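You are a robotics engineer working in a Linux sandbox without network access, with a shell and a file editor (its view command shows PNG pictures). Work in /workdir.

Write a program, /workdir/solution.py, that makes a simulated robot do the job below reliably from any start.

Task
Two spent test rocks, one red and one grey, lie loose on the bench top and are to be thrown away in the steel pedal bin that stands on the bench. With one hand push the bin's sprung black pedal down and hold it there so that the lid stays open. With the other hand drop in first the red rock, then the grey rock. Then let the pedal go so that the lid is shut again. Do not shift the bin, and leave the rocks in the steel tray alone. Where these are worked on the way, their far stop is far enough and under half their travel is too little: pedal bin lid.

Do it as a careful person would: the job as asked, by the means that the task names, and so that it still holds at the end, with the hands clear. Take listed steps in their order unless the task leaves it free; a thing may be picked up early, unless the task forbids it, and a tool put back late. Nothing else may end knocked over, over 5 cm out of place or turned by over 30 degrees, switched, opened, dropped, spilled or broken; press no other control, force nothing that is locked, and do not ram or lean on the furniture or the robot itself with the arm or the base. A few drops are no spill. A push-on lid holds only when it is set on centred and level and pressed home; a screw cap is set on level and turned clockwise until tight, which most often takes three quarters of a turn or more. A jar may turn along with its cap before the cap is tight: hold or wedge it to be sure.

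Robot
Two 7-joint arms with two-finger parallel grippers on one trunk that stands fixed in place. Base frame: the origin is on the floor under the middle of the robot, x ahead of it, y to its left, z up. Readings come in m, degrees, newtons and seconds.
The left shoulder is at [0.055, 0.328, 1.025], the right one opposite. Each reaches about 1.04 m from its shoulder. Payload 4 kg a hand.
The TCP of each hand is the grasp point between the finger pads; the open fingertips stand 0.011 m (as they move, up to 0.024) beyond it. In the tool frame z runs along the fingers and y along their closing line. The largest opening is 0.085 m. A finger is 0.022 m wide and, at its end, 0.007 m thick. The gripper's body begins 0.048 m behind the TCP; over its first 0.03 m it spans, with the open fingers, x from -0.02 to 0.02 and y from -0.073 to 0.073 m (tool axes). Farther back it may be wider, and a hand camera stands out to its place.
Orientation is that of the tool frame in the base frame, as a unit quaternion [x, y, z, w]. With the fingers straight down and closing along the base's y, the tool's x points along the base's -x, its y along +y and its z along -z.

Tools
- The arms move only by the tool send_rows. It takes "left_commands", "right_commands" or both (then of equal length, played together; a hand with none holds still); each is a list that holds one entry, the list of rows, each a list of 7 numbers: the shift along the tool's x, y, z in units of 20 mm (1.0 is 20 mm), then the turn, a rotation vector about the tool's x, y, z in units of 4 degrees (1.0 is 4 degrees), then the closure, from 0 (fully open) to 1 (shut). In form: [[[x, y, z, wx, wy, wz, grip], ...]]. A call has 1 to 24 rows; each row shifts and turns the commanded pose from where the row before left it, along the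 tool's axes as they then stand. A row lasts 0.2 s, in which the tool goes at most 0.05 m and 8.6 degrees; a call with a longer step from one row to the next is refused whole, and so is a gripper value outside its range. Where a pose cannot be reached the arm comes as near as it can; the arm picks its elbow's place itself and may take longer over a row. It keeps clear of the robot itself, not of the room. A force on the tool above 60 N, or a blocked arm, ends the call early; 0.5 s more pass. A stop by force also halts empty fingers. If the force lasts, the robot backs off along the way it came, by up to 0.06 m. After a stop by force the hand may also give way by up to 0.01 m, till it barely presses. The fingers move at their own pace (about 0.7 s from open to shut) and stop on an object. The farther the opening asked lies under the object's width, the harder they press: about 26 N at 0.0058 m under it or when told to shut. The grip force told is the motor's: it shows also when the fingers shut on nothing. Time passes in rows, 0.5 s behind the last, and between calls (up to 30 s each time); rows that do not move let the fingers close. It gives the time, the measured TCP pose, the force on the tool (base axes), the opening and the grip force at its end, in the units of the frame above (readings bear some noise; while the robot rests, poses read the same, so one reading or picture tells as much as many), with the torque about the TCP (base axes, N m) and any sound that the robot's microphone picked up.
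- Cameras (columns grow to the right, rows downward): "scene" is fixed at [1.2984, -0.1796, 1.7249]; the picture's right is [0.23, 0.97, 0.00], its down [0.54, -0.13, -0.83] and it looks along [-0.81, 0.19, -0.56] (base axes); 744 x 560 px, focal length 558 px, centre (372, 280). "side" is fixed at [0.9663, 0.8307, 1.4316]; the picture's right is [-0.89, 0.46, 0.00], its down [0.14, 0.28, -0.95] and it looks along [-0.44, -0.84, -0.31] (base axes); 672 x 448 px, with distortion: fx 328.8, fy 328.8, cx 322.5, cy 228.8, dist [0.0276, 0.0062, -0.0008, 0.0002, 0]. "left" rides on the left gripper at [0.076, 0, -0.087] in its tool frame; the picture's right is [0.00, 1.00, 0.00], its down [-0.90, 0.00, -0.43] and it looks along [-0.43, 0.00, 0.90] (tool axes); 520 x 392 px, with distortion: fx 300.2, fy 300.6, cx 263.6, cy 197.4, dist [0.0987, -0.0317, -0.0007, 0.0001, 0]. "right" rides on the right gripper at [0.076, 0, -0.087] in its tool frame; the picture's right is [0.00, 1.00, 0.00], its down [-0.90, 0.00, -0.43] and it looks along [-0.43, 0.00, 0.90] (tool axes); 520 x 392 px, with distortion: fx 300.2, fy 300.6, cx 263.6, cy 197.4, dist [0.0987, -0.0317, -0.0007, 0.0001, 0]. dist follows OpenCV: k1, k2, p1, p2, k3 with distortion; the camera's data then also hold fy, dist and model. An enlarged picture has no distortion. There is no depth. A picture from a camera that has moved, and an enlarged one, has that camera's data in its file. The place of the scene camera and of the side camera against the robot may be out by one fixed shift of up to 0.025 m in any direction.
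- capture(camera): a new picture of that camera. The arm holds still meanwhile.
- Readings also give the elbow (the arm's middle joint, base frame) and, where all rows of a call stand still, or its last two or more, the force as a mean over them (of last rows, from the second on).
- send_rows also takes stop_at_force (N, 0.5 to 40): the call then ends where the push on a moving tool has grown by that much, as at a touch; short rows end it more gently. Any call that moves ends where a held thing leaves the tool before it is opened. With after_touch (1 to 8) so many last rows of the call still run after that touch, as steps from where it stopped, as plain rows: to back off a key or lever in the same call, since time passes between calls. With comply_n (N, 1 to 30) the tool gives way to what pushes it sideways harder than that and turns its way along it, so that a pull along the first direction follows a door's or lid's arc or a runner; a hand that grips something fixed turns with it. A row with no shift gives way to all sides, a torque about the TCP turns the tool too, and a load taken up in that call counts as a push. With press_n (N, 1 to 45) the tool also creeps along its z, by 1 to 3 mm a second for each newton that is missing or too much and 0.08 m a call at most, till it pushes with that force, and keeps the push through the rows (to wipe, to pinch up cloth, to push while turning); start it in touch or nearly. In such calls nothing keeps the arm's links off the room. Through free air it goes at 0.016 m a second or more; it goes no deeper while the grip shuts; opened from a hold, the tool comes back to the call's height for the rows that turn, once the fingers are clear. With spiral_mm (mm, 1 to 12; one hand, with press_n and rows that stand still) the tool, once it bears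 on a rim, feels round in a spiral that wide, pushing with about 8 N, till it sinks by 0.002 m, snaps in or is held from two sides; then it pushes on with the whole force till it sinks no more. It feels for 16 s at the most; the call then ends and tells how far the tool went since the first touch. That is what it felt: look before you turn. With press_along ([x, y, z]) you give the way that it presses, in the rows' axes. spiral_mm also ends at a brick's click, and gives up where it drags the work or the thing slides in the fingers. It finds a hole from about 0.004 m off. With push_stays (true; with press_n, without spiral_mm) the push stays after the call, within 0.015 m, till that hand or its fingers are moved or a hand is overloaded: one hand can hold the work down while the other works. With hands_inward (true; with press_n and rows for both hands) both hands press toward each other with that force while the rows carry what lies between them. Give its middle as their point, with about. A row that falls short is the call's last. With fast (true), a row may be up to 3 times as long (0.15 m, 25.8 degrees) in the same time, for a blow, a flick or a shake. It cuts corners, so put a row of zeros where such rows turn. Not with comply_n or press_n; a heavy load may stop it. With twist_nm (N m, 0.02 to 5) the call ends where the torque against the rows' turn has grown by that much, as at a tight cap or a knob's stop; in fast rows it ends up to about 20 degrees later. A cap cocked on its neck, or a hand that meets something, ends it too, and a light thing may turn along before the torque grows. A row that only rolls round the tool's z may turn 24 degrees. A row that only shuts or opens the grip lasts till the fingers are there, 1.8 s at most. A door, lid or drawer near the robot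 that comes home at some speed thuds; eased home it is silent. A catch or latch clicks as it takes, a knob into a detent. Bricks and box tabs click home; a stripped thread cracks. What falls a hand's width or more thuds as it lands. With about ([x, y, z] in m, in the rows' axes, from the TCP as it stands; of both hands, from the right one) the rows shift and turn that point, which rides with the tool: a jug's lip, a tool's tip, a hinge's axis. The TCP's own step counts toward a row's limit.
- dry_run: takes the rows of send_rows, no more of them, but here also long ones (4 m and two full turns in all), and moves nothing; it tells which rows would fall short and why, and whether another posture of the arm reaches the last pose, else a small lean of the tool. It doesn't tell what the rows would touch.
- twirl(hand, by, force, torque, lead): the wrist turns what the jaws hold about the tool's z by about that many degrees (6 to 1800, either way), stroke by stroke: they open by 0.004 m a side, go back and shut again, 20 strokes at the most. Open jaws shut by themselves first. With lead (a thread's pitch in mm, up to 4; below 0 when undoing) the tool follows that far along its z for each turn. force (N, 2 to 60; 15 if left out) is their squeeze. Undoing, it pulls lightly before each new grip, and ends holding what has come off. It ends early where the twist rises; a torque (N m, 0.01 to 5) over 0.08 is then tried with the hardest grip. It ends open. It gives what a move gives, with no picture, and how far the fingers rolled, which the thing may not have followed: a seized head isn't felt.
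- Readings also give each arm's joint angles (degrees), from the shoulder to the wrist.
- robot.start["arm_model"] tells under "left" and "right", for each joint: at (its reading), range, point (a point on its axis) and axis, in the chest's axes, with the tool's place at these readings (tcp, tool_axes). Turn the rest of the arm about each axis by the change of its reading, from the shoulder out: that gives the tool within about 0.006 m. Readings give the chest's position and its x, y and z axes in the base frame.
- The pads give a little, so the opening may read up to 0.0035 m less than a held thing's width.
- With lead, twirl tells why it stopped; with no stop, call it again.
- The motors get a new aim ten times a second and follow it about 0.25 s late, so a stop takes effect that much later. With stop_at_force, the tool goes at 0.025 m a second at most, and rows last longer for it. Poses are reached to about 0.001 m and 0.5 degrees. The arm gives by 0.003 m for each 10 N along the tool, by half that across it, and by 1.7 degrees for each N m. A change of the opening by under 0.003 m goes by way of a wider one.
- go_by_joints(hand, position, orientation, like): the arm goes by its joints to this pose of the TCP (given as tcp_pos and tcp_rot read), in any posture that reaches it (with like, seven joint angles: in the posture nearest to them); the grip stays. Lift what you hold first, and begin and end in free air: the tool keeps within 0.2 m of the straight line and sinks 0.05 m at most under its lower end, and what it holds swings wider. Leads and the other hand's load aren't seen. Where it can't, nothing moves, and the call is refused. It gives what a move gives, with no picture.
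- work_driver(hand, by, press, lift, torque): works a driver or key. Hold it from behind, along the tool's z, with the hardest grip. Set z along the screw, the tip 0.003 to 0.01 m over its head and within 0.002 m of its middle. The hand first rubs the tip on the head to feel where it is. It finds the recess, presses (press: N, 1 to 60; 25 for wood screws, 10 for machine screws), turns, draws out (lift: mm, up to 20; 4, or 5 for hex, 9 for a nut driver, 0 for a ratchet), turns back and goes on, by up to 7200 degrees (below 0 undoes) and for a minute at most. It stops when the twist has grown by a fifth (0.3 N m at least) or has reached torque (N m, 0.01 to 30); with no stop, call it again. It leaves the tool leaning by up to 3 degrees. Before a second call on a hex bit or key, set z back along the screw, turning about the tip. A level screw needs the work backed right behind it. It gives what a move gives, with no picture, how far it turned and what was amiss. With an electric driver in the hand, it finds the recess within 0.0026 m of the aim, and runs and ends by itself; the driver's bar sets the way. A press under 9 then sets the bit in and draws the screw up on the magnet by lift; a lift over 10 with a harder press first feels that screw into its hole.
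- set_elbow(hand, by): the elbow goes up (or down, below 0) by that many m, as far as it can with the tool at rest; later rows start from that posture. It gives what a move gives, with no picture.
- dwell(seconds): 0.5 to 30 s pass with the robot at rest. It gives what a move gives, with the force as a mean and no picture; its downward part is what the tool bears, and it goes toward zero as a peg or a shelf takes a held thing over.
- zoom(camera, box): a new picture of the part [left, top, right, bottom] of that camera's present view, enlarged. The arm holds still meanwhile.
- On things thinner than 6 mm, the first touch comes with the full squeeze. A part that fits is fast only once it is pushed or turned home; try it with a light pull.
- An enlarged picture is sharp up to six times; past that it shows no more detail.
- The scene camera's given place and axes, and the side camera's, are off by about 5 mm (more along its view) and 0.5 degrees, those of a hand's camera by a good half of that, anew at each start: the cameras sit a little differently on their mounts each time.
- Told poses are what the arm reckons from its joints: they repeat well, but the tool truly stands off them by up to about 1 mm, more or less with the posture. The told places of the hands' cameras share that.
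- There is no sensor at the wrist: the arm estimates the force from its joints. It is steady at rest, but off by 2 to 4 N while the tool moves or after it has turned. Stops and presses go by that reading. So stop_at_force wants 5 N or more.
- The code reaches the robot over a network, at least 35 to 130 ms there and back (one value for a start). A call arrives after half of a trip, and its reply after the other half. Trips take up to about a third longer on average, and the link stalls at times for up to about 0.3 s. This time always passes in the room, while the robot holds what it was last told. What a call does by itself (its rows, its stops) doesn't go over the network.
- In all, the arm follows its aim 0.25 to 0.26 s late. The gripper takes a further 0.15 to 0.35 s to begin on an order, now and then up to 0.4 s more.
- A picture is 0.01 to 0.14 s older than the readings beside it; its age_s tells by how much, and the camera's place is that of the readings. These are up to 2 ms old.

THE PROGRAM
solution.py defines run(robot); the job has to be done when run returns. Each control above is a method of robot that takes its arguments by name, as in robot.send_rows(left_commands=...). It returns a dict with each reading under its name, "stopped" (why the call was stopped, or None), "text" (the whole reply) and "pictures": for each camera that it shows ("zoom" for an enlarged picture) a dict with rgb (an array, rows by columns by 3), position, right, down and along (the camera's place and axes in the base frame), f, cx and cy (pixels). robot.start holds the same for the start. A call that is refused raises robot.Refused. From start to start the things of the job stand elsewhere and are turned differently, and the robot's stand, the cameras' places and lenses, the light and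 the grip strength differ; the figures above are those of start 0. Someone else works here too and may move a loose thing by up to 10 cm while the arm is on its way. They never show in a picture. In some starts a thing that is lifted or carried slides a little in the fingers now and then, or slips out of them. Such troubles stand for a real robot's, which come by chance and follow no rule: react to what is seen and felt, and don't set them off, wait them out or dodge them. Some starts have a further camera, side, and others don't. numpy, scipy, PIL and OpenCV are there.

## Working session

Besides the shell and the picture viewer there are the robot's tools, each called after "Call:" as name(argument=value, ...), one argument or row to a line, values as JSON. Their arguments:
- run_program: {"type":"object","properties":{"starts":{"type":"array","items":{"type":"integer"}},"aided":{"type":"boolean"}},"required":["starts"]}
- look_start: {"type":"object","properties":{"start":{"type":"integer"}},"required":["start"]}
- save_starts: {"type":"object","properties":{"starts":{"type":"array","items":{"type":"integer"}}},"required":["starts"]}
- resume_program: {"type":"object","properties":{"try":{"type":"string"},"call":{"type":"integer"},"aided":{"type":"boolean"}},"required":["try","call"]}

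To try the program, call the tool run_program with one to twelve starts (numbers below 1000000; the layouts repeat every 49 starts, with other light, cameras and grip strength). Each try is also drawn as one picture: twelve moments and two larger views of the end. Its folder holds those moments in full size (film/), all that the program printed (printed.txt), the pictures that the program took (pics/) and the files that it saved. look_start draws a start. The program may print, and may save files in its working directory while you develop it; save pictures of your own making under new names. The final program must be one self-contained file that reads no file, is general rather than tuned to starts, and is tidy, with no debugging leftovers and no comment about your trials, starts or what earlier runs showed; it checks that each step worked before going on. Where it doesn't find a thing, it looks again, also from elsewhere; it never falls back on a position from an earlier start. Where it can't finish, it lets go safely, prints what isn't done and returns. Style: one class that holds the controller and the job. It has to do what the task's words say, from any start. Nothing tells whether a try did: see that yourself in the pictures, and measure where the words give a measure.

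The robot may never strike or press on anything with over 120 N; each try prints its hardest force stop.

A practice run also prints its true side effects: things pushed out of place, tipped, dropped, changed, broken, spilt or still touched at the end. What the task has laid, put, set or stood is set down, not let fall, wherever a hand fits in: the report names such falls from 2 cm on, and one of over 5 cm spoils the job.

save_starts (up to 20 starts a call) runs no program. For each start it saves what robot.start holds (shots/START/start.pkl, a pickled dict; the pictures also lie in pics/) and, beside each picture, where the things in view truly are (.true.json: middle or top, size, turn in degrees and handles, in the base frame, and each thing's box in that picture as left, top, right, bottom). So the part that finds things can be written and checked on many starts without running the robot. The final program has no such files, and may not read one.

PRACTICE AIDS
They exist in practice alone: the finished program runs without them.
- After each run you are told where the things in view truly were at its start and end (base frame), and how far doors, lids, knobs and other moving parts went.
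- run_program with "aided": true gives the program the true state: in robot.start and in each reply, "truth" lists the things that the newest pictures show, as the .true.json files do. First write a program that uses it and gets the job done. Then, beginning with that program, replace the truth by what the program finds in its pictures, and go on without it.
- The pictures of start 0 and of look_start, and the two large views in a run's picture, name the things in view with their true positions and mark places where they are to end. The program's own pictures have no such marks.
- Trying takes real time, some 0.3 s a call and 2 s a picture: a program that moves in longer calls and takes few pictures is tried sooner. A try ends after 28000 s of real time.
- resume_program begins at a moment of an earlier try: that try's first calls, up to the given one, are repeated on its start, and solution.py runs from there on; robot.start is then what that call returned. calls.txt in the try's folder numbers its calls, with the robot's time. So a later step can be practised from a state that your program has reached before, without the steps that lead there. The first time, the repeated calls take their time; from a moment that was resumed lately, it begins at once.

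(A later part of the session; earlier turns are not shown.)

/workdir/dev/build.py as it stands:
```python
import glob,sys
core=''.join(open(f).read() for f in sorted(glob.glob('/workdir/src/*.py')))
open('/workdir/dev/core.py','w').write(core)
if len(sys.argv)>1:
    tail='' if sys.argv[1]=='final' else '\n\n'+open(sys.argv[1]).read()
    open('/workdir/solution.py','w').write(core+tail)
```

```bash
cd /workdir && python3 dev/build.py dev/tail_log.py && cat solution.py | sed -n 1,520p
```

```text
"""Throw the red and then the grey test rock into the pedal bin.

The hand cameras find the bin, its pedal, the rocks and whatever else stands on the bench.
A sphere model of the arms then decides which hand treads the pedal and how both get about.
Lengths are in metres and angles in radians, in the base frame unless said otherwise.
"""
import cv2
import numpy as np
from scipy import ndimage
from scipy.spatial.transform import Rotation

HANDS = ("right", "left")
OTHER = {"right": "left", "left": "right"}
ROCKS = ("red", "grey")
UP = np.array([0.0, 0.0, 1.0])

# The bench, and the grid on which the things that stand on it are mapped.
BENCH_Z = 0.775
CLUTTER_HEIGHT = 0.17
CELL = 0.01
MAP_ORIGIN = np.array([0.0, -1.05, BENCH_Z])
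MAP_SHAPE = (130, 200, 30)

# The bin in its own frame: x from its axis toward the pedal, z as in the base frame.
BIN_RADIUS = 0.125
WALL_RADIUS = 0.122
MOUTH_RADIUS = 0.108
FOOT_Z = 0.8
RIM_Z = 1.12
HINGE = np.array([-0.125, 0.0, 1.124])
PEDAL_MIDDLE = 0.156
PEDAL_END = 0.174
PEDAL_HALF_WIDTH = 0.045
PEDAL_Z = 0.819
PEDAL_TRAVEL = 0.0295
PEDAL_FORCE = 14.0  # newtons, at which the pedal bears on its stop
LID_SHUT, LID_OPEN, LID_SWING = (0.0, 0.0), (1.15, 1.21), (0.0, 1.25)  # ranges of the lid's angle

# A rock on the bench, and the directions in which its width is measured.
ROCK_Z = 0.790
ROCK_RADIUS = 0.028
WIDTH_TURNS = np.linspace(0, np.pi, 36, endpoint=False)

# Openings of the fingers; of those for the pedal, the first that leaves room is taken.
WIDE_OPEN = 0.085
ROCK_OPENING = 0.072
DROP_OPENING = 0.06
TREAD_OPENINGS = (0.0, 0.06)

# The arm's model is a row of balls: the pads come first, the links and the shoulder last.
PAD_BALLS = 12
LINK_BALLS = 14
UPPER_ARM_BALLS = 8
SHOULDER_BALLS = 5

# Joint angles within which the arm keeps the posture it is asked for: leaning forward, elbow up.
EASY_LOW = np.radians([-160, -3, -95, -180, -162, -180, -180])
EASY_HIGH = np.radians([160, 180, 95, 180, 162, 180, 180])

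# Room round the arm's model, which is a little fatter than the arm.
GOOD_GAP = 0.015
FAIR_GAP = 0.005
LEAST_GAP = -0.005

TOUCH_FORCE = 9.0  # newtons, at which a careful move stops
WAVER = 0.45  # newtons; the push on the pedal changes less than this between readings if the bin is still
BLACK = np.log(40 + 12)  # the bin's inside is darker than this, on the views' scale of light

# First looks round the bin: the hand, then the aim's offset from the bin and the slant of the
# line of sight, both as (away from the robot, to its left).
SIGHTS = {"right": (((0.05, -0.2), (0.2, 0.3)), ((-0.2, 0.0), (0.3, 0.3))),
          "left": (((0.08, 0.22), (0.2, -0.3)), ((-0.1, 0.33), (0.0, -0.6)), ((-0.1, 0.36), (0.3, 0.3)))}

# The robot's camera post and head, as balls (x, y, z, radius).
POST = np.array([(-0.045, 0.0, z, 0.04) for z in np.arange(0.76, 1.5, 0.05)]
                + [(-0.02, y, 1.55, 0.085) for y in (-0.05, 0.05)])


def unit(v):
    """The vectors scaled to length one."""
    return v / np.maximum(np.linalg.norm(v, axis=-1, keepdims=True), 1e-9)


def heading(angle):
    """Level unit vectors at these angles from the x axis."""
    return np.stack([np.cos(angle), np.sin(angle), np.zeros_like(angle)], -1)


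def aim_down(azimuth, tilt, roll):
    """Frames whose z leans from straight down toward azimuth; at no roll their y is level."""
    turns = np.stack([azimuth, np.pi - tilt, roll], -1)
    return Rotation.from_euler("ZYZ", turns).as_matrix()


def into_bin_frame(points, pose):
    """Base-frame points in the frame of a bin at pose, which is (x, y, heading of the pedal)."""
    offset = points - [pose[0], pose[1], 0.0]
    return offset @ Rotation.from_euler("z", pose[2]).as_matrix()


def from_bin_frame(points, pose):
    """Points given in the frame of a bin at pose, in the base frame."""
    return points @ Rotation.from_euler("z", pose[2]).as_matrix().T + [pose[0], pose[1], 0.0]


def width_across(rock, angle):
    """The rock's width along a level line at this angle from the x axis."""
    return np.interp(angle, WIDTH_TURNS, rock["widths"], period=np.pi)


def longest_chords(offsets):
    """For each of the width's directions, the way from a blob's middle to its longest chord."""
    sideways, steps = heading(WIDTH_TURNS + np.pi / 2), np.linspace(-0.014, 0.014, 29)
    chords = np.exp(-(((offsets @ sideways.T)[..., None] - steps) / 0.003) ** 2).sum(0)
    weights = (chords / chords.max(1, keepdims=True)) ** 20
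    return (weights @ steps / weights.sum(1))[:, None] * sideways


def grip_point(rock, angle):
    """Where fingers that close at this angle meet the rock at its widest, and can't squeeze it out."""
    return rock["place"] + np.stack([np.interp(angle, WIDTH_TURNS, way, period=np.pi)
                                     for way in rock["chords"].T], -1)


def box_distance(coordinates, low, high):
    """Signed distance from a box, for points given as one array for each coordinate."""
    beyond = np.stack([np.maximum(a - c, c - b) for c, a, b in zip(coordinates, low, high)])
    return np.sqrt((np.maximum(beyond, 0) ** 2).sum(0)) + np.minimum(beyond.max(0), 0)


def pedal_distance(points, pose):
    """Distance from the pedal's outline as seen from above."""
    x, y, _ = np.moveaxis(into_bin_frame(points, pose), -1, 0)
    return box_distance((x, y), (0.0, -PEDAL_HALF_WIDTH), (PEDAL_END, PEDAL_HALF_WIDTH))


def bin_distance(points, pose, lid, with_pedal):
    """Distance from the bin, with its lid anywhere in the given range of angles."""
    x, y, z = np.moveaxis(into_bin_frame(points, pose), -1, 0)
    inner = -1.0 if lid == LID_SHUT else MOUTH_RADIUS
    parts = [box_distance((np.hypot(x, y), z), (inner, low), (outer, high)) for outer, low, high
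             in ((BIN_RADIUS, 0.0, FOOT_Z), (WALL_RADIUS, 0.0, RIM_Z), (BIN_RADIUS, 1.106, RIM_Z))]
    parts.append(box_distance((x, y, z), (-0.14, -0.035, 1.08), (-0.115, 0.035, 1.135)))
    if with_pedal:
        parts.append(box_distance((x, y, z), (0.12, -0.046, 0.0), (0.177, 0.046, PEDAL_Z)))
    x, z = x - HINGE[0], z - HINGE[2]
    angle = np.clip(np.arctan2(z, x), *lid)
    x, z = (x * np.cos(angle) + z * np.sin(angle) + HINGE[0],
            z * np.cos(angle) - x * np.sin(angle) + HINGE[2])
    radius = np.hypot(x, y)
    parts += [box_distance((radius, z), (-1.0, RIM_Z), (BIN_RADIUS, 1.14)),
              box_distance((radius, z), (-1.0, RIM_Z), (0.095, 1.16)),
              box_distance((x, y, z), (0.11, -0.037, 1.122), (0.149, 0.037, 1.13))]
    return np.min(parts, 0)


def ball_gap(centres, radii, balls):
    """Least gap between each set of balls in centres and the fixed balls."""
    flat = centres.reshape(-1, 3).astype(np.float32)
    fixed = balls.astype(np.float32)
    squares = (flat ** 2).sum(1)[:, None] + (fixed[:, :3] ** 2).sum(1) - 2 * flat @ fixed[:, :3].T
    nearest = (np.sqrt(np.abs(squares)) - fixed[:, 3]).min(1)
    return (nearest.reshape(centres.shape[:2]) - radii).min(1)


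def fingertip_reach(opening):
    """How far the fingertips stand beyond the TCP."""
    return np.sqrt(0.056 ** 2 - (opening / 2 - 0.006) ** 2) - 0.0315


def lowest_tip(frames, opening):
    """For each tool frame, the way from the TCP to where the fingertips first meet a level surface."""
    tips = np.array([(x, side * (opening / 2 + 0.007), fingertip_reach(opening))
                     for x in (-0.011, 0.011) for side in (-1, 1)])
    corners = tips @ frames.transpose(0, 2, 1)
    lowest = corners[..., 2].min(1)
    weights = np.exp((lowest[:, None] - corners[..., 2]) / 0.002)
    contact = (corners * weights[..., None]).sum(1) / weights.sum(1, keepdims=True)
    return np.c_[contact[:, :2], lowest]


def hand_balls(opening):
    """Balls that cover the hand, in the tool frame; the finger pads come first."""
    tip, half, share = fingertip_reach(opening), opening / 2, opening / WIDE_OPEN
    balls = [(x, side * (half + 0.005), tip - back, 0.0085)
             for side in (-1, 1) for x in (-0.005, 0.005) for back in (0.006, 0.018, 0.030)]
    knuckle = np.array([0.024, -0.027]) + share * np.array([0.040, -0.013])
    crank = np.array([0.052, -0.066]) + share * np.array([0.008, -0.022])
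    for side in (-1, 1):
        balls += [(0.0, side * y, z, 0.016) for y, z in np.linspace(knuckle, crank, 3)]
        balls += [(0.0, side * (half + 0.006), tip - 0.047, 0.019),
                  (0.0, side * (half / 2 + 0.01), tip / 2 - 0.06, 0.021),
                  (0.0, side * 0.021, -0.088, 0.028),
                  (-0.044, side * 0.008, -0.095, 0.018),
                  (-0.044, side * 0.008, -0.113, 0.018)]
    balls += [(0.0, 0.0, z, 0.04) for z in (-0.12, -0.147, -0.176, -0.205, -0.235)]
    balls += [(0.056, y, -0.154, 0.025) for y in (-0.028, 0.0, 0.028)]
    balls += [(0.0, 0.0, -0.268, 0.047), (0.082, 0.0, -0.101, 0.023), (0.055, 0.0, -0.116, 0.012)]
    return np.array(balls)


def project(view, points):
    """Pixel coordinates of points, and whether the camera sees them past the robot."""
    offset = points - view["position"]
    ahead = offset @ view["along"]
    x, y = (offset @ view[axis] / np.maximum(ahead, 1e-3) for axis in ("right", "down"))
    k1, k2, p1, p2, k3 = view["dist"]
    square = np.minimum(x * x + y * y, 2.0)
    stretch = 1 + square * (k1 + square * (k2 + square * k3))
    column = view["cx"] + view["f"] * (x * stretch + 2 * p1 * x * y + p2 * (square + 2 * x * x))
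    row = view["cy"] + view["fy"] * (y * stretch + 2 * p2 * x * y + p1 * (square + 2 * y * y))
    height, width = view["rgb"].shape[:2]
    pixels = np.stack([column, row], -1)
    seen = (ahead > 0.02) & (column > 2) & (column < width - 3) & (row > 2) & (row < height - 3)
    return pixels, seen & (np.linalg.norm(offset, axis=-1) < sample(view["robot"], pixels))


def sample(image, pixels):
    """The image's values at an array of pixel coordinates."""
    flat = pixels.reshape(-1, 2).astype(np.float32)
    padded = np.pad(flat, ((0, -len(flat) % 256), (0, 0))).reshape(-1, 256, 2)
    values = cv2.remap(image, padded, None, cv2.INTER_LINEAR, borderMode=cv2.BORDER_REPLICATE)
    values = values.reshape((-1,) + image.shape[2:])[:len(flat)]
    return values.reshape(pixels.shape[:-1] + image.shape[2:])


def pixel_rays(view, pixels):
    """Unit directions of the rays through these pixels."""
    matrix = np.array([[view["f"], 0, view["cx"]], [0, view["fy"], view["cy"]], [0, 0, 1]])
    plane = cv2.undistortPoints(pixels.reshape(-1, 1, 2).astype(float), matrix, view["dist"])
    plane = plane.reshape(pixels.shape)
    return unit(plane[..., :1] * view["right"] + plane[..., 1:] * view["down"] + view["along"])


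def make_view(picture, robot_balls):
    """A picture with its brightness, its tint and, for each pixel, the distance to the robot."""
    view = {"fy": picture["f"], "dist": np.zeros(5), **picture}
    for key in ("position", "right", "down", "along", "dist"):
        view[key] = np.array(view[key], float)
    smooth = cv2.GaussianBlur(picture["rgb"].astype(np.float32), (0, 0), 0.7)
    view["light"] = np.log(smooth.max(2) + 12)
    red, green, blue = np.moveaxis(np.log(smooth + 4), -1, 0)
    paling = (460 - smooth.max(2, keepdims=True)) / 330  # the cameras wash out bright colours
    view["tint"] = np.dstack([red - green, green - blue]) / paling
    view["glare"] = np.clip((smooth[..., 0] - 242) / 8, 0, 1)  # where red is cut off at its limit

    height, width = view["light"].shape
    grid = np.stack(np.meshgrid(np.arange(1.5, width, 4), np.arange(1.5, height, 4)), -1)
    offsets = robot_balls[:, :3] - view["position"]
    squares = (offsets ** 2).sum(1) - robot_balls[:, 3] ** 2
    along = pixel_rays(view, grid) @ offsets.T
    hit = (along > 0) & (along ** 2 > squares) & (squares > 0)
    distance = cv2.erode(np.where(hit, along, 9.0).min(-1).astype(np.float32), np.ones((3, 3)))
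    view["robot"] = cv2.resize(distance, (width, height), interpolation=cv2.INTER_NEAREST)
    return view


def landing(eye, points, height):
    """Where the lines of sight from the eye through the points come down to this height."""
    return eye + (points - eye) * (height - eye[2]) / np.minimum(points[..., 2:] - eye[2], -1e-3)


def behind_bin(eye, points, centre, radius=BIN_RADIUS, top=1.145):
    """Whether the bin stands between the eye and each of the points."""
    ray = points - eye
    offset = eye[..., :2] - centre[..., :2]
    length = np.maximum((ray[..., :2] ** 2).sum(-1), 1e-9)
    nearest = -(ray[..., :2] * offset).sum(-1) / length
    square = nearest ** 2 - ((offset ** 2).sum(-1) - radius ** 2) / length
    half = np.sqrt(np.maximum(square, 0))
    leaves = np.minimum(nearest + half, 1)
    return (square > 0) & (nearest - half < 1) & (leaves > 0) & (eye[..., 2] + leaves * ray[..., 2] < top)


def black_band_score(view, centres, band):
    """How well a black band round a bin at each of the centres shows in the view.

    band holds (radius, height) on the band itself, then on its brighter sides.
    """
    toward = view["position"][:2] - centres
    middle = np.arctan2(toward[..., 1], toward[..., 0])
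    half = np.arccos(np.minimum(BIN_RADIUS / np.linalg.norm(toward, axis=-1), 1))
    foot = np.concatenate([centres, np.zeros_like(middle)[..., None]], -1)
    shares = np.linspace(-0.92, 0.92, 15)
    total = 0
    for share in shares:
        outward = heading(middle + share * half)
        spots = [project(view, foot + radius * outward + height * UP) for radius, height in band]
        dark, *sides = (sample(view["light"], pixels) for pixels, _ in spots)
        seen = np.all([seen for _, seen in spots], 0)
        total = total + seen * (np.clip(np.min(sides, 0) - dark, 0, 0.45) - 0.05) / 0.4
    return total / len(shares)


def pedal_score(view, poses, margin):
    """How well the colourless pedal of a bin at each pose shows against the red-brown bench.

    Gives the mean match along its three free edges, and the share of them that is in sight.
    """
    edge = [(PEDAL_END, y, 1, 0) for y in np.linspace(-0.034, 0.034, 8)]
    edge += [(x, side * PEDAL_HALF_WIDTH, 0, side) for side in (-1, 1) for x in np.linspace(0.136, 0.168, 5)]
    x, y, out, aside = np.array(edge).T[..., None]
    ahead, left = heading(poses[:, None, 2]), heading(poses[:, None, 2] + np.pi / 2)
    points = poses[:, None] * [1, 1, 0] + x * ahead + y * left
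    normals = out * ahead + aside * left
    points[..., 2] = PEDAL_Z - 0.01 * (((view["position"] - points) * normals).sum(-1) > 0)
    (inner, seen), (outer, also_seen) = (project(view, points + side * margin * normals) for side in (-1, 1))
    seen &= also_seen & ~behind_bin(view["position"], points, poses[:, None], top=RIM_Z)
    redder, brighter = (sample(image, outer) - sample(image, inner)
                        for image in (view["tint"][..., 0], view["light"]))
    contrast = redder + np.minimum(0.25 * np.abs(brighter), 0.13)
    return (seen * (np.clip(contrast, 0, 0.22) - 0.06) / 0.16).mean(1), seen.mean(1)


def bin_score(view, poses, margin):
    """How well the edges of the foot, the rim and the pedal fit a bin at each pose."""
    edges = (((BIN_RADIUS, BENCH_Z + margin), (BIN_RADIUS + margin, BENCH_Z)),
             ((BIN_RADIUS, 0.8 - margin), (0.122, 0.8 + 1.5 * margin)),
             ((BIN_RADIUS, 1.108 + margin), (0.122, 1.108 - 1.5 * margin)))
    return (sum(black_band_score(view, poses[:, :2], edge) for edge in edges)
            + 3 * pedal_score(view, poses, margin)[0])


def bench_tint(views, centre):
    """The tint of the bench top round the bin, as one camera's views show it."""
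    circle = heading(np.linspace(0, 2 * np.pi, 150))
    points = np.vstack([radius * circle for radius in (0.16, 0.2, 0.24, 0.28)]) + np.r_[centre[:2], BENCH_Z]
    tints = []
    for view in views:
        pixels, seen = project(view, points)
        seen &= ~behind_bin(view["position"], points, centre, 0.135)
        tints.append(sample(view["tint"], pixels)[seen])
    tints = np.vstack(tints)
    return np.median(tints[tints[:, 0] > np.percentile(tints[:, 0], 30)], 0)


def label_pixels(view, tint):
    """Mark in the view what looks like the smooth bench top or its yellow tape, and what is grey."""
    view["off_tint"] = view["tint"] - tint
    redder, yellower = np.moveaxis(cv2.GaussianBlur(view["off_tint"], (0, 0), 1.0), -1, 0)
    grain = cv2.GaussianBlur(np.abs(view["light"] - cv2.medianBlur(view["light"], 5)), (0, 0), 3)
    rough = (grain > 0.024) & (cv2.blur(view["light"], (5, 5)) > 4.0)
    rough = cv2.morphologyEx(rough.astype(np.uint8), cv2.MORPH_OPEN, np.ones((17, 17))) > 0
    top = (redder > -0.1 - 0.07 * view["glare"]) & (redder < 0.085) & (yellower > -0.16) & (yellower < 0.2)
    tape = (yellower > 0.15) & (redder < -0.02) & (redder > -0.22)
    view["bench"] = cv2.medianBlur(((top | tape) & ~rough).astype(np.float32), 5)
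    view["grey"] = (redder < -0.12).astype(np.float32)


def level_grid(low, high, step, height):
    """Points at one height that cover the rectangle between two corners."""
    axes = [np.arange(a, b - step / 2, step) for a, b in zip(low, high)]
    return np.stack(np.meshgrid(*axes, [height], indexing="ij"), -1)[:, :, 0]


def ring_mean(image, inner, outer):
    """The image's mean over a ring about each pixel; the radii are in pixels."""
    reach = int(outer)
    radius = np.hypot(*np.mgrid[-reach:reach + 1, -reach:reach + 1])
    kernel = ((radius >= inner) & (radius <= outer)).astype(np.float32)
    return cv2.filter2D(image.astype(np.float32), -1, kernel / kernel.sum(), borderType=cv2.BORDER_CONSTANT)


def rock_likeness(view, pixels, valid, step):
    """How much each point of a level grid differs from the bench around it as each rock does."""
    colour = np.dstack([sample(view[layer], pixels) for layer in ("off_tint", "light", "glare")])
    bench = sample(view["bench"], pixels)
    plain = (bench * valid * (colour[..., 1] < 0.15)).astype(np.float32)[..., None]
    around, weight = (cv2.GaussianBlur(image, (0, 0), 0.028 / step) for image in (colour * plain, plain))
    around /= weight[..., None] + 1e-3
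    redder, yellower, brighter, _ = np.moveaxis(colour - around, -1, 0)
    glare = np.minimum(colour[..., 3] + 1.5 * around[..., 3], 1)  # in glare the red rock looks orange
    glow = (1 - glare) * (redder + 0.15 * np.clip(brighter, 0, 0.25)) + glare * 0.7 * yellower
    heart = ndimage.distance_transform_edt(bench < 0.5) > 0.031 / step
    small = ndimage.distance_transform_edt(~heart) > 0.031 / step if heart.any() else True
    red = np.clip((glow - 0.04) / 0.06, 0, 1) * np.clip((0.3 - yellower) / 0.08, 0, 1)
    grey = np.clip((-redder - 0.06) / 0.08, 0, 1) * np.clip((0.12 - yellower) / 0.08, 0, 1)
    return {"red": valid * red, "grey": valid * small * grey}


class RockDisposal:
    """The controller of both arms, and the job that it does."""

    def __init__(self, robot):
        self.robot = robot
        self.state = robot.start
        self.random = np.random.default_rng(1)
        self.chain = {hand: self.read_chain(hand) for hand in HANDS}
        self.opening = {hand: WIDE_OPEN for hand in HANDS}
        self.lookout = {}       # each arm's posture high over the bench

        self.views = []         # the hand cameras' pictures of the survey
        self.tint = {}          # the bench top's tint in each of those cameras
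        self.bin = None         # x, y and the heading of the pedal
        self.rocks = {}         # the rocks that are known to lie on the bench
        self.last_place = {}    # where each rock was last seen or held
        self.inland = None      # map of the distance from the bench top's edge
        self.floor = None       # map of where there is no bench
        self.clutter = None     # map of the distance from the other things on the bench

        self.to_do = ROCKS
        self.treader, self.picker = HANDS
        self.treading = None    # the points of the stroke, while the pedal is held
        self.carrier = None     # the hand that holds a rock
        self.pickup = None      # the stroke by which that rock was picked up
        self.misses = 0         # pinches in a row that came to nothing
        self.heard_fall = False

    # ---------------------------------------------------------------- the arms' model

    def read_chain(self, hand):
        """The arm's joints and tool in the base frame, from the model that the robot gives."""
        start = self.robot.start
        model = start["arm_model"][hand]
        axes, origin = np.array(start["chest axes"]), np.array(start["chest position"])
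        spins = unit(np.array(model["axis"]) @ axes)
        return {"at": np.radians(model["at"]),
                "range": np.clip(np.radians(model["range"]), EASY_LOW[:, None], EASY_HIGH[:, None]),
                "point": np.array(model["point"]) @ axes + origin, "axis": spins,
                "cross": [np.cross(np.eye(3), spin) for spin in spins],
                "tcp": np.array(model["tcp"]) @ axes + origin,
                "tool": Rotation.from_matrix((np.array(model["tool_axes"]) @ axes).T).as_matrix()}

    def joints(self, hand):
        """The arm's present posture."""
        return np.radians(self.state[hand + "_joint angles"])

    def pose(self, hand):
        """The tool's present place and frame."""
        return (np.array(self.state[hand + "_tcp_pos"]),
                Rotation.from_quat(self.state[hand + "_tcp_rot"]).as_matrix())

    def forward(self, hand, postures):
        """The tool's place and frame, and each joint's point and axis, for many postures."""
        chain = self.chain[hand]
        turn, shift = np.tile(np.eye(3), (len(postures), 1, 1)), np.zeros((len(postures), 3))
        points, axes = [], []
        for angle, point, axis, cross in zip((postures - chain["at"]).T[..., None, None],
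                                             chain["point"], chain["axis"], chain["cross"]):
            points.append(turn @ point + shift)
            axes.append(turn @ axis)
            turn = turn @ (np.eye(3) + np.sin(angle) * cross + (1 - np.cos(angle)) * (cross @ cross))
            shift = points[-1] - turn @ point
        return turn @ chain["tcp"] + shift, turn @ chain["tool"], np.stack(points, 1), np.stack(axes, 1)

    def inverse(self, hand, places, frames, postures, steps):
        """Postures near the given ones that reach the poses, and by how much each misses."""
        low, high = self.chain[hand]["range"].T
        for _ in range(steps):
            place, frame, points, axes = self.forward(hand, postures)
            rest = frames @ frame.transpose(0, 2, 1)
            sine = (rest[:, [2, 0, 1], [1, 2, 0]] - rest[:, [1, 2, 0], [2, 0, 1]]) / 2
            angle = np.arctan2(np.linalg.norm(sine, axis=1), (np.einsum("nii->n", rest) - 1) / 2)
            error = np.hstack([places - place, 0.3 * angle[:, None] * unit(sine)])
            jacobian = np.concatenate([np.cross(axes, place[:, None] - points), 0.3 * axes], 2)
            normal = jacobian.transpose(0, 2, 1) @ jacobian + 3e-4 * np.eye(6)
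            step = (jacobian @ np.linalg.solve(normal, error[..., None]))[..., 0]
            step /= np.maximum(1, np.abs(step).max(1, keepdims=True) / 0.6)
            postures = np.clip(postures + step, low + 0.03, high - 0.03)
        return postures, np.linalg.norm(error, axis=1)

    def arm_balls(self, hand, postures, opening):
        """Centres and radii of the balls that cover the arm: the hand first, the shoulder last."""
        place, frame, points, axes = self.forward(hand, postures)
        tool = hand_balls(opening)
        base, shoulder, elbow, wrist = (points[:, joint] for joint in (0, 1, 3, 5))
        links = [(wrist + side * 0.022 * axes[:, 5], 0.045) for side in (-1, 1)]
        links += [(wrist + share * (elbow - wrist), radius) for share, radius
                  in ((0.16, 0.047), (0.32, 0.046), (0.48, 0.05), (0.64, 0.056), (0.82, 0.062))]
        links += [(elbow + side * 0.028 * axes[:, 3], 0.064) for side in (-1, 1)]
        links += [(elbow + share * (shoulder - elbow), 0.06) for share in (0.17, 0.33, 0.5, 0.67, 0.83)]
        links += [(shoulder + side * 0.032 * axes[:, 1], 0.056) for side in (-1, 1)]
        links += [(base + height * UP, 0.052) for height in (0.04, -0.02, -0.08)]
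        centres = np.concatenate([tool[:, :3] @ frame.transpose(0, 2, 1) + place[:, None],
                                  np.stack([centre for centre, _ in links], 1)], 1)
        return centres, np.r_[tool[:, 3], [radius for _, radius in links]]

    def standing_arm(self, hand, postures=None, opening=None):
        """The arm as fixed balls: where it is now, or in all of the given postures."""
        postures = self.joints(hand)[None] if postures is None else np.atleast_2d(postures)
        opening = self.state[hand + "_gripper_width"] if opening is None else opening
        centres, radii = self.arm_balls(hand, postures, np.clip(opening, 0, WIDE_OPEN))
        return np.c_[centres.reshape(-1, 3), np.tile(radii, len(postures))]

    def world(self, hand, **changes):
        """What this hand has to keep clear of, as things stand now but for the changes."""
        world = {"arm": self.standing_arm(OTHER[hand]),
                 "lid": LID_OPEN if self.treading else LID_SHUT,
                 "rocks": list(self.rocks.values()), "opening": self.opening[hand],
                 "loaded": self.carrier == hand, "touching": None}
        return {**world, **changes}

    def gap(self, hand, postures, world):
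        """The least room between the arm and anything else, for many postures."""
        centres, radii = self.arm_balls(hand, postures, world["opening"])
        upper, upper_radii = centres[:, -UPPER_ARM_BALLS:], radii[-UPPER_ARM_BALLS:]
        centres, radii = centres[:, :-SHOULDER_BALLS], radii[:-SHOULDER_BALLS]
        own = np.linalg.norm(centres[:, :-LINK_BALLS:3, None] - upper[:, None], axis=-1) - upper_radii
        gaps = [(own.min(2) - radii[:-LINK_BALLS:3]).min(1) - 0.025,
                ball_gap(centres, radii, np.vstack([POST, world["arm"]])) - 0.02]
        height = centres[..., 2] - radii - BENCH_Z
        gaps.append(2 * height[:, PAD_BALLS:].min(1) - 0.012 if world["touching"] else height.min(1))
        if world["loaded"]:
            centres = np.concatenate([centres, centres[:, :PAD_BALLS].mean(1, keepdims=True)], 1)
            radii = np.r_[radii, ROCK_RADIUS + 0.003]
        apart = bin_distance(centres, self.bin, world["lid"], world["touching"] != "pedal") - radii
        gaps += [apart.min(1) + 0.3 * np.minimum(apart + 0.005, 0).sum(1),
                 (self.clutter_distance(centres) - radii).min(1)]
        if world["rocks"]:
            rocks = np.array([(*rock["place"], ROCK_RADIUS) for rock in world["rocks"]])
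            gaps.append(ball_gap(centres, radii, rocks))
        return np.min(gaps, 0)

    def clutter_distance(self, points):
        """Distance from the things on the bench; until they are mapped, they may be anywhere."""
        if self.clutter is None:
            return points[..., 2] - BENCH_Z - CLUTTER_HEIGHT
        cells = np.moveaxis((points - MAP_ORIGIN) / CELL, -1, 0)
        above = np.maximum(cells[2] - MAP_SHAPE[2] + 1, 0) * CELL
        return ndimage.map_coordinates(self.clutter, cells, order=1, mode="nearest") + above
```

Call:
run_program(
  starts=[499334,707927,327027,237310,967656,180570,318999,633290,774859,630461,853758,56678],
)

```text
start 499334: the program ran to its end; ended at 314 s after 167 calls; force stops 0; side effects: none; picture: runs/040_start499334/film.png
truly, at the start (base frame, m): pedal bin lid middle [0.624, -0.204, 1.138], turned to -0.0 degrees (shut 0.0, open 94.0); test rock middle [0.42, -0.175, 0.789], turned -132.0 degrees; pedal bin middle [0.625, -0.204, 0.947], turned -88.0 degrees; test rock middle [0.506, 0.08, 0.789], turned -64.0 degrees; pedal middle [0.475, -0.208, 0.814], turned to -0.0 degrees (shut 0.0, open 6.0)
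truly, at the end (base frame, m): pedal bin lid middle [0.624, -0.204, 1.138], turned to -0.0 degrees (shut 0.0, open 94.0); test rock middle [0.653, -0.116, 0.807], turned -23.0 degrees; pedal bin middle [0.625, -0.204, 0.947], turned -89.0 degrees; test rock middle [0.674, -0.287, 0.82], turned -32.0 degrees
truly, parts that move: pedal bin lid turns from 0 (shut) to 94 (open) degrees: -0 at the start, -0 to 68.2 on the way, -0 at the end; pedal turns from 0 (shut) to 6 (open) degrees: -0 at the start, -0 to 6.5 on the way, -0 at the end; bench scale tare button slides from 0 (shut) to 2 (open) mm: -0 at the start, -0 to -0 on the way, -0 at the end
STOP t=75 stopped (left hand): the held thing left the tool; the commanded pose is now the measured 
Setback: the hand did not get to the pedal.
waver 0.13
waver 0.07
Done: both rocks are in the bin and its lid is shut.

start 707927: the program ran to its end; ended at 239 s after 133 calls; force stops 0; side effects: none; picture: runs/040_start707927/film.png
truly, at the start (base frame, m): pedal bin lid middle [0.624, -0.204, 1.138], turned to -0.0 degrees (shut 0.0, open 94.0); test rock middle [0.42, -0.175, 0.789], turned -132.0 degrees; pedal bin middle [0.625, -0.204, 0.947], turned -88.0 degrees; test rock middle [0.506, 0.08, 0.789], turned -64.0 degrees; pedal middle [0.475, -0.208, 0.814], turned to -0.0 degrees (shut 0.0, open 6.0)
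truly, at the end (base frame, m): pedal bin lid middle [0.624, -0.204, 1.138], turned to -0.0 degrees (shut 0.0, open 94.0); test rock middle [0.672, -0.185, 0.813], turned 33.0 degrees; pedal bin middle [0.625, -0.204, 0.947], turned -89.0 degrees; test rock middle [0.604, -0.148, 0.812], turned 58.0 degrees
truly, parts that move: pedal bin lid turns from 0 (shut) to 94 (open) degrees: -0 at the start, -0 to 68.2 on the way, -0 at the end; pedal turns from 0 (shut) to 6 (open) degrees: -0 at the start, -0 to 6.5 on the way, -0 at the end; bench scale tare button slides from 0 (shut) to 2 (open) mm: -0 at the start, -0 to -0 on the way, -0 at the end
waver 0.06
waver 0.04
Done: both rocks are in the bin and its lid is shut.

start 327027: the program ran to its end; ended at 255 s after 133 calls; force stops 0; side effects: none; picture: runs/040_start327027/film.png
truly, at the start (base frame, m): pedal bin lid middle [0.623, -0.213, 1.138], turned to -0.0 degrees (shut 0.0, open 94.0); test rock middle [0.424, 0.084, 0.789], turned 139.0 degrees; pedal bin middle [0.624, -0.212, 0.947], turned -43.0 degrees; test rock middle [0.497, 0.236, 0.789], turned 153.0 degrees; pedal middle [0.521, -0.321, 0.814], turned to -0.0 degrees (shut 0.0, open 6.0)
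truly, at the end (base frame, m): pedal bin lid middle [0.624, -0.213, 1.138], turned to -0.0 degrees (shut 0.0, open 94.0); test rock middle [0.623, -0.303, 0.813], turned -115.0 degrees; pedal bin middle [0.624, -0.212, 0.947], turned -43.0 degrees; test rock middle [0.628, -0.121, 0.813], turned -150.0 degrees
truly, parts that move: pedal bin lid turns from 0 (shut) to 94 (open) degrees: -0 at the start, -0 to 68.2 on the way, -0 at the end; pedal turns from 0 (shut) to 6 (open) degrees: -0 at the start, -0 to 6.5 on the way, -0 at the end
waver 0.07
waver 0.06
Done: both rocks are in the bin and its lid is shut.

start 237310: the program ran to its end; ended at 259 s after 142 calls; force stops 0; side effects: none; picture: runs/040_start237310/film.png
truly, at the start (base frame, m): pedal bin lid middle [0.67, -0.345, 1.138], turned to -0.0 degrees (shut 0.0, open 94.0); test rock middle [0.512, -0.169, 0.789], turned -53.0 degrees; pedal bin middle [0.67, -0.344, 0.947], turned 0.0 degrees; test rock middle [0.648, 0.009, 0.789], turned 154.0 degrees
truly, at the end (base frame, m): pedal bin lid middle [0.67, -0.345, 1.138], turned to -0.0 degrees (shut 0.0, open 94.0); test rock middle [0.649, -0.287, 0.807], turned 23.0 degrees; pedal bin middle [0.67, -0.344, 0.947], turned 0.0 degrees; test rock middle [0.633, -0.429, 0.82], turned -38.0 degrees
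truly, parts that move: pedal bin lid turns from 0 (shut) to 94 (open) degrees: -0 at the start, -0 to 68.2 on the way, -0 at the end; pedal turns from 0 (shut) to 6 (open) degrees: -0 at the start, -0 to 6.5 on the way, -0 at the end; bench scale tare button slides from 0 (shut) to 2 (open) mm: -0 at the start, -0 to -0 on the way, -0 at the end
waver 0.18
waver 0.10
Done: both rocks are in the bin and its lid is shut.

start 967656: the program ran to its end; ended at 280 s after 142 calls; force stops 0; side effects: none; picture: runs/040_start967656/film.png
truly, at the start (base frame, m): pedal bin lid middle [0.382, -0.66, 1.138], turned to -0.0 degrees (shut 0.0, open 94.0); test rock middle [0.47, -0.373, 0.789], turned 51.0 degrees; pedal bin middle [0.383, -0.66, 0.947], turned -104.0 degrees; test rock middle [0.573, -0.281, 0.789], turned -153.0 degrees; pedal middle [0.238, -0.624, 0.814], turned to -0.0 degrees (shut 0.0, open 6.0)
truly, at the end (base frame, m): pedal bin lid middle [0.382, -0.66, 1.138], turned to -0.0 degrees (shut 0.0, open 94.0); test rock middle [0.343, -0.734, 0.813], turned 114.0 degrees; pedal bin middle [0.383, -0.661, 0.947], turned -104.0 degrees; test rock middle [0.352, -0.583, 0.812], turned -67.0 degrees
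truly, parts that move: pedal bin lid turns from 0 (shut) to 94 (open) degrees: -0 at the start, -0 to 68.2 on the way, -0 at the end; pedal turns from 0 (shut) to 6 (open) degrees: -0 at the start, -0 to 6.5 on the way, -0 at the end; bench scale tare button slides from 0 (shut) to 2 (open) mm: -0 at the start, -0 to -0 on the way, -0 at the end
waver 0.03
waver 0.08
Done: both rocks are in the bin and its lid is shut.

start 180570: the program ran to its end; ended at 239 s after 128 calls; force stops 0; side effects: none; picture: runs/040_start180570/film.png
truly, at the start (base frame, m): pedal bin lid middle [0.731, -0.041, 1.138], turned to -0.0 degrees (shut 0.0, open 94.0); test rock middle [0.563, 0.178, 0.789], turned 158.0 degrees; pedal bin middle [0.731, -0.042, 0.947], turned -166.0 degrees; test rock middle [0.587, 0.452, 0.789], turned -57.0 degrees
truly, at the end (base frame, m): pedal bin lid middle [0.731, -0.041, 1.138], turned to -0.0 degrees (shut 0.0, open 94.0); test rock middle [0.778, -0.008, 0.807], turned -21.0 degrees; pedal bin middle [0.731, -0.042, 0.947], turned -166.0 degrees; test rock middle [0.668, 0.025, 0.813], turned -99.0 degrees
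truly, parts that move: pedal bin lid turns from 0 (shut) to 94 (open) degrees: -0 at the start, -0 to 68.2 on the way, -0 at the end; pedal turns from 0 (shut) to 6 (open) degrees: -0 at the start, -0 to 6.5 on the way, -0 at the end
waver 0.11
waver 0.08
Done: both rocks are in the bin and its lid is shut.

start 318999: the program ran to its end; ended at 239 s after 125 calls; force stops 0; side effects: none; picture: runs/040_start318999/film.png
truly, at the start (base frame, m): pedal bin lid middle [0.672, -0.192, 1.138], turned to -0.0 degrees (shut 0.0, open 94.0); test rock middle [0.622, 0.032, 0.789], turned 4.0 degrees; pedal bin middle [0.673, -0.192, 0.947], turned -96.0 degrees; test rock middle [0.579, 0.384, 0.789], turned 60.0 degrees; pedal middle [0.524, -0.175, 0.814], turned to -0.0 degrees (shut 0.0, open 6.0)
truly, at the end (base frame, m): pedal bin lid middle [0.673, -0.192, 1.138], turned to -0.0 degrees (shut 0.0, open 94.0); test rock middle [0.652, -0.161, 0.813], turned -37.0 degrees; pedal bin middle [0.674, -0.192, 0.947], turned -97.0 degrees; test rock middle [0.687, -0.206, 0.812], turned -53.0 degrees
truly, parts that move: pedal bin lid turns from 0 (shut) to 94 (open) degrees: -0 at the start, -0 to 68.2 on the way, -0 at the end; pedal turns from 0 (shut) to 6 (open) degrees: -0 at the start, -0 to 6.5 on the way, -0 at the end
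waver 0.07
waver 0.06
Done: both rocks are in the bin and its lid is shut.

start 633290: the program ran to its end; ended at 248 s after 137 calls; force stops 0; side effects: none; picture: runs/040_start633290/film.png
truly, at the start (base frame, m): pedal bin lid middle [0.624, 0.058, 1.138], turned to -0.0 degrees (shut 0.0, open 94.0); test rock middle [0.493, 0.302, 0.789], turned -125.0 degrees; pedal bin middle [0.624, 0.059, 0.947], turned -24.0 degrees; test rock middle [0.4, 0.361, 0.789], turned 144.0 degrees; soil tamper middle [0.69, 0.315, 0.842], turned -90.0 degrees; pedal middle [0.562, -0.078, 0.814], turned to -0.0 degrees (shut 0.0, open 6.0)
truly, at the end (base frame, m): pedal bin lid middle [0.624, 0.058, 1.138], turned to -0.0 degrees (shut 0.0, open 94.0); test rock middle [0.601, 0.083, 0.807], turned 137.0 degrees; pedal bin middle [0.624, 0.059, 0.947], turned -24.0 degrees; test rock middle [0.643, 0.146, 0.812], turned -166.0 degrees
truly, parts that move: pedal bin lid turns from 0 (shut) to 94 (open) degrees: -0 at the start, -0 to 68.2 on the way, -0 at the end; pedal turns from 0 (shut) to 6 (open) degrees: -0 at the start, -0 to 6.5 on the way, -0 at the end; bench scale tare button slides from 0 (shut) to 2 (open) mm: -0 at the start, -0 to -0 on the way, -0 at the end
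STOP t=91 stopped in row 4 (left hand): the held thing left the tool; the commanded pose is now the 
waver 0.06
waver 0.09
Done: both rocks are in the bin and its lid is shut.

start 774859: the program ran to its end; ended at 224 s after 124 calls; force stops 0; side effects: none; picture: runs/040_start774859/film.png
truly, at the start (base frame, m): pedal bin lid middle [0.736, -0.132, 1.138], turned to -0.0 degrees (shut 0.0, open 94.0); test rock middle [0.598, 0.102, 0.789], turned -91.0 degrees; pedal bin middle [0.737, -0.132, 0.947], turned -86.0 degrees; test rock middle [0.614, 0.273, 0.789], turned 15.0 degrees; pedal middle [0.587, -0.143, 0.814], turned to -0.0 degrees (shut 0.0, open 6.0)
truly, at the end (base frame, m): pedal bin lid middle [0.736, -0.132, 1.138], turned to -0.0 degrees (shut 0.0, open 94.0); test rock middle [0.718, -0.168, 0.813], turned -49.0 degrees; pedal bin middle [0.738, -0.132, 0.947], turned -86.0 degrees; test rock middle [0.784, -0.161, 0.812], turned -143.0 degrees
truly, parts that move: pedal bin lid turns from 0 (shut) to 94 (open) degrees: -0 at the start, -0 to 68.2 on the way, -0 at the end; pedal turns from 0 (shut) to 6 (open) degrees: -0 at the start, -0 to 6.5 on the way, -0 at the end
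waver 0.14
waver 0.07
Done: both rocks are in the bin and its lid is shut.

start 630461: the program ran to its end; ended at 257 s after 137 calls; force stops 0; side effects: none; picture: runs/040_start630461/film.png
truly, at the start (base frame, m): pedal bin lid middle [0.647, -0.172, 1.138], turned to -0.0 degrees (shut 0.0, open 94.0); test rock middle [0.523, 0.036, 0.789], turned 161.0 degrees; pedal bin middle [0.647, -0.171, 0.947], turned 24.0 degrees; test rock middle [0.574, 0.214, 0.789], turned -36.0 degrees
truly, at the end (base frame, m): pedal bin lid middle [0.648, -0.172, 1.138], turned to -0.0 degrees (shut 0.0, open 94.0); test rock middle [0.7, -0.215, 0.813], turned -92.0 degrees; pedal bin middle [0.647, -0.171, 0.947], turned 24.0 degrees; test rock middle [0.58, -0.222, 0.812], turned 68.0 degrees
truly, parts that move: pedal bin lid turns from 0 (shut) to 94 (open) degrees: -0 at the start, -0 to 68.2 on the way, -0 at the end; pedal turns from 0 (shut) to 6 (open) degrees: -0 at the start, -0 to 6.5 on the way, -0 at the end; bench scale tare button slides from 0 (shut) to 2 (open) mm: -0 at the start, -0 to -0 on the way, -0 at the end
waver 0.10
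waver 0.09
Done: both rocks are in the bin and its lid is shut.

start 853758: the program ran to its end; ended at 248 s after 121 calls; force stops 0; side effects: none; picture: runs/040_start853758/film.png
truly, at the start (base frame, m): pedal bin lid middle [0.687, -0.079, 1.138], turned to -0.0 degrees (shut 0.0, open 94.0); test rock middle [0.594, 0.195, 0.789], turned 78.0 degrees; pedal bin middle [0.688, -0.078, 0.947], turned -60.0 degrees; test rock middle [0.564, 0.407, 0.789], turned -38.0 degrees; pedal middle [0.558, -0.153, 0.814], turned to -0.0 degrees (shut 0.0, open 6.0)
truly, at the end (base frame, m): pedal bin lid middle [0.687, -0.078, 1.138], turned to -0.0 degrees (shut 0.0, open 94.0); test rock middle [0.639, -0.068, 0.807], turned 6.0 degrees; pedal bin middle [0.688, -0.078, 0.947], turned -60.0 degrees; test rock middle [0.773, -0.074, 0.812], turned -139.0 degrees
truly, parts that move: pedal bin lid turns from 0 (shut) to 94 (open) degrees: -0 at the start, -0 to 68.2 on the way, -0 at the end; pedal turns from 0 (shut) to 6 (open) degrees: -0 at the start, -0 to 6.5 on the way, -0 at the end; bench scale tare button slides from 0 (shut) to 2 (open) mm: -0 at the start, -0 to -0 on the way, -0 at the end
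waver 0.04
waver 0.20
Done: both rocks are in the bin and its lid is shut.

start 56678: the program ran to its end; ended at 249 s after 128 calls; force stops 0; side effects: none; picture: runs/040_start56678/film.png
truly, at the start (base frame, m): pedal bin lid middle [0.641, -0.229, 1.138], turned to -0.0 degrees (shut 0.0, open 94.0); test rock middle [0.535, 0.142, 0.789], turned -115.0 degrees; pedal bin middle [0.64, -0.23, 0.947], turned 119.0 degrees; test rock middle [0.609, 0.261, 0.789], turned -59.0 degrees
truly, at the end (base frame, m): pedal bin lid middle [0.641, -0.229, 1.138], turned to -0.0 degrees (shut 0.0, open 94.0); test rock middle [0.703, -0.291, 0.813], turned -133.0 degrees; pedal bin middle [0.64, -0.23, 0.947], turned 119.0 degrees; test rock middle [0.647, -0.323, 0.815], turned -180.0 degrees
truly, parts that move: pedal bin lid turns from 0 (shut) to 94 (open) degrees: -0 at the start, -0 to 68.2 on the way, -0 at the end; pedal turns from 0 (shut) to 6 (open) degrees: -0 at the start, -0 to 6.5 on the way, -0 at the end; bench scale tare button slides from 0 (shut) to 2 (open) mm: -0 at the start, -0 to -0 on the way, -0 at the end
waver 0.14
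waver 0.08
Done: both rocks are in the bin and its lid is shut.
```

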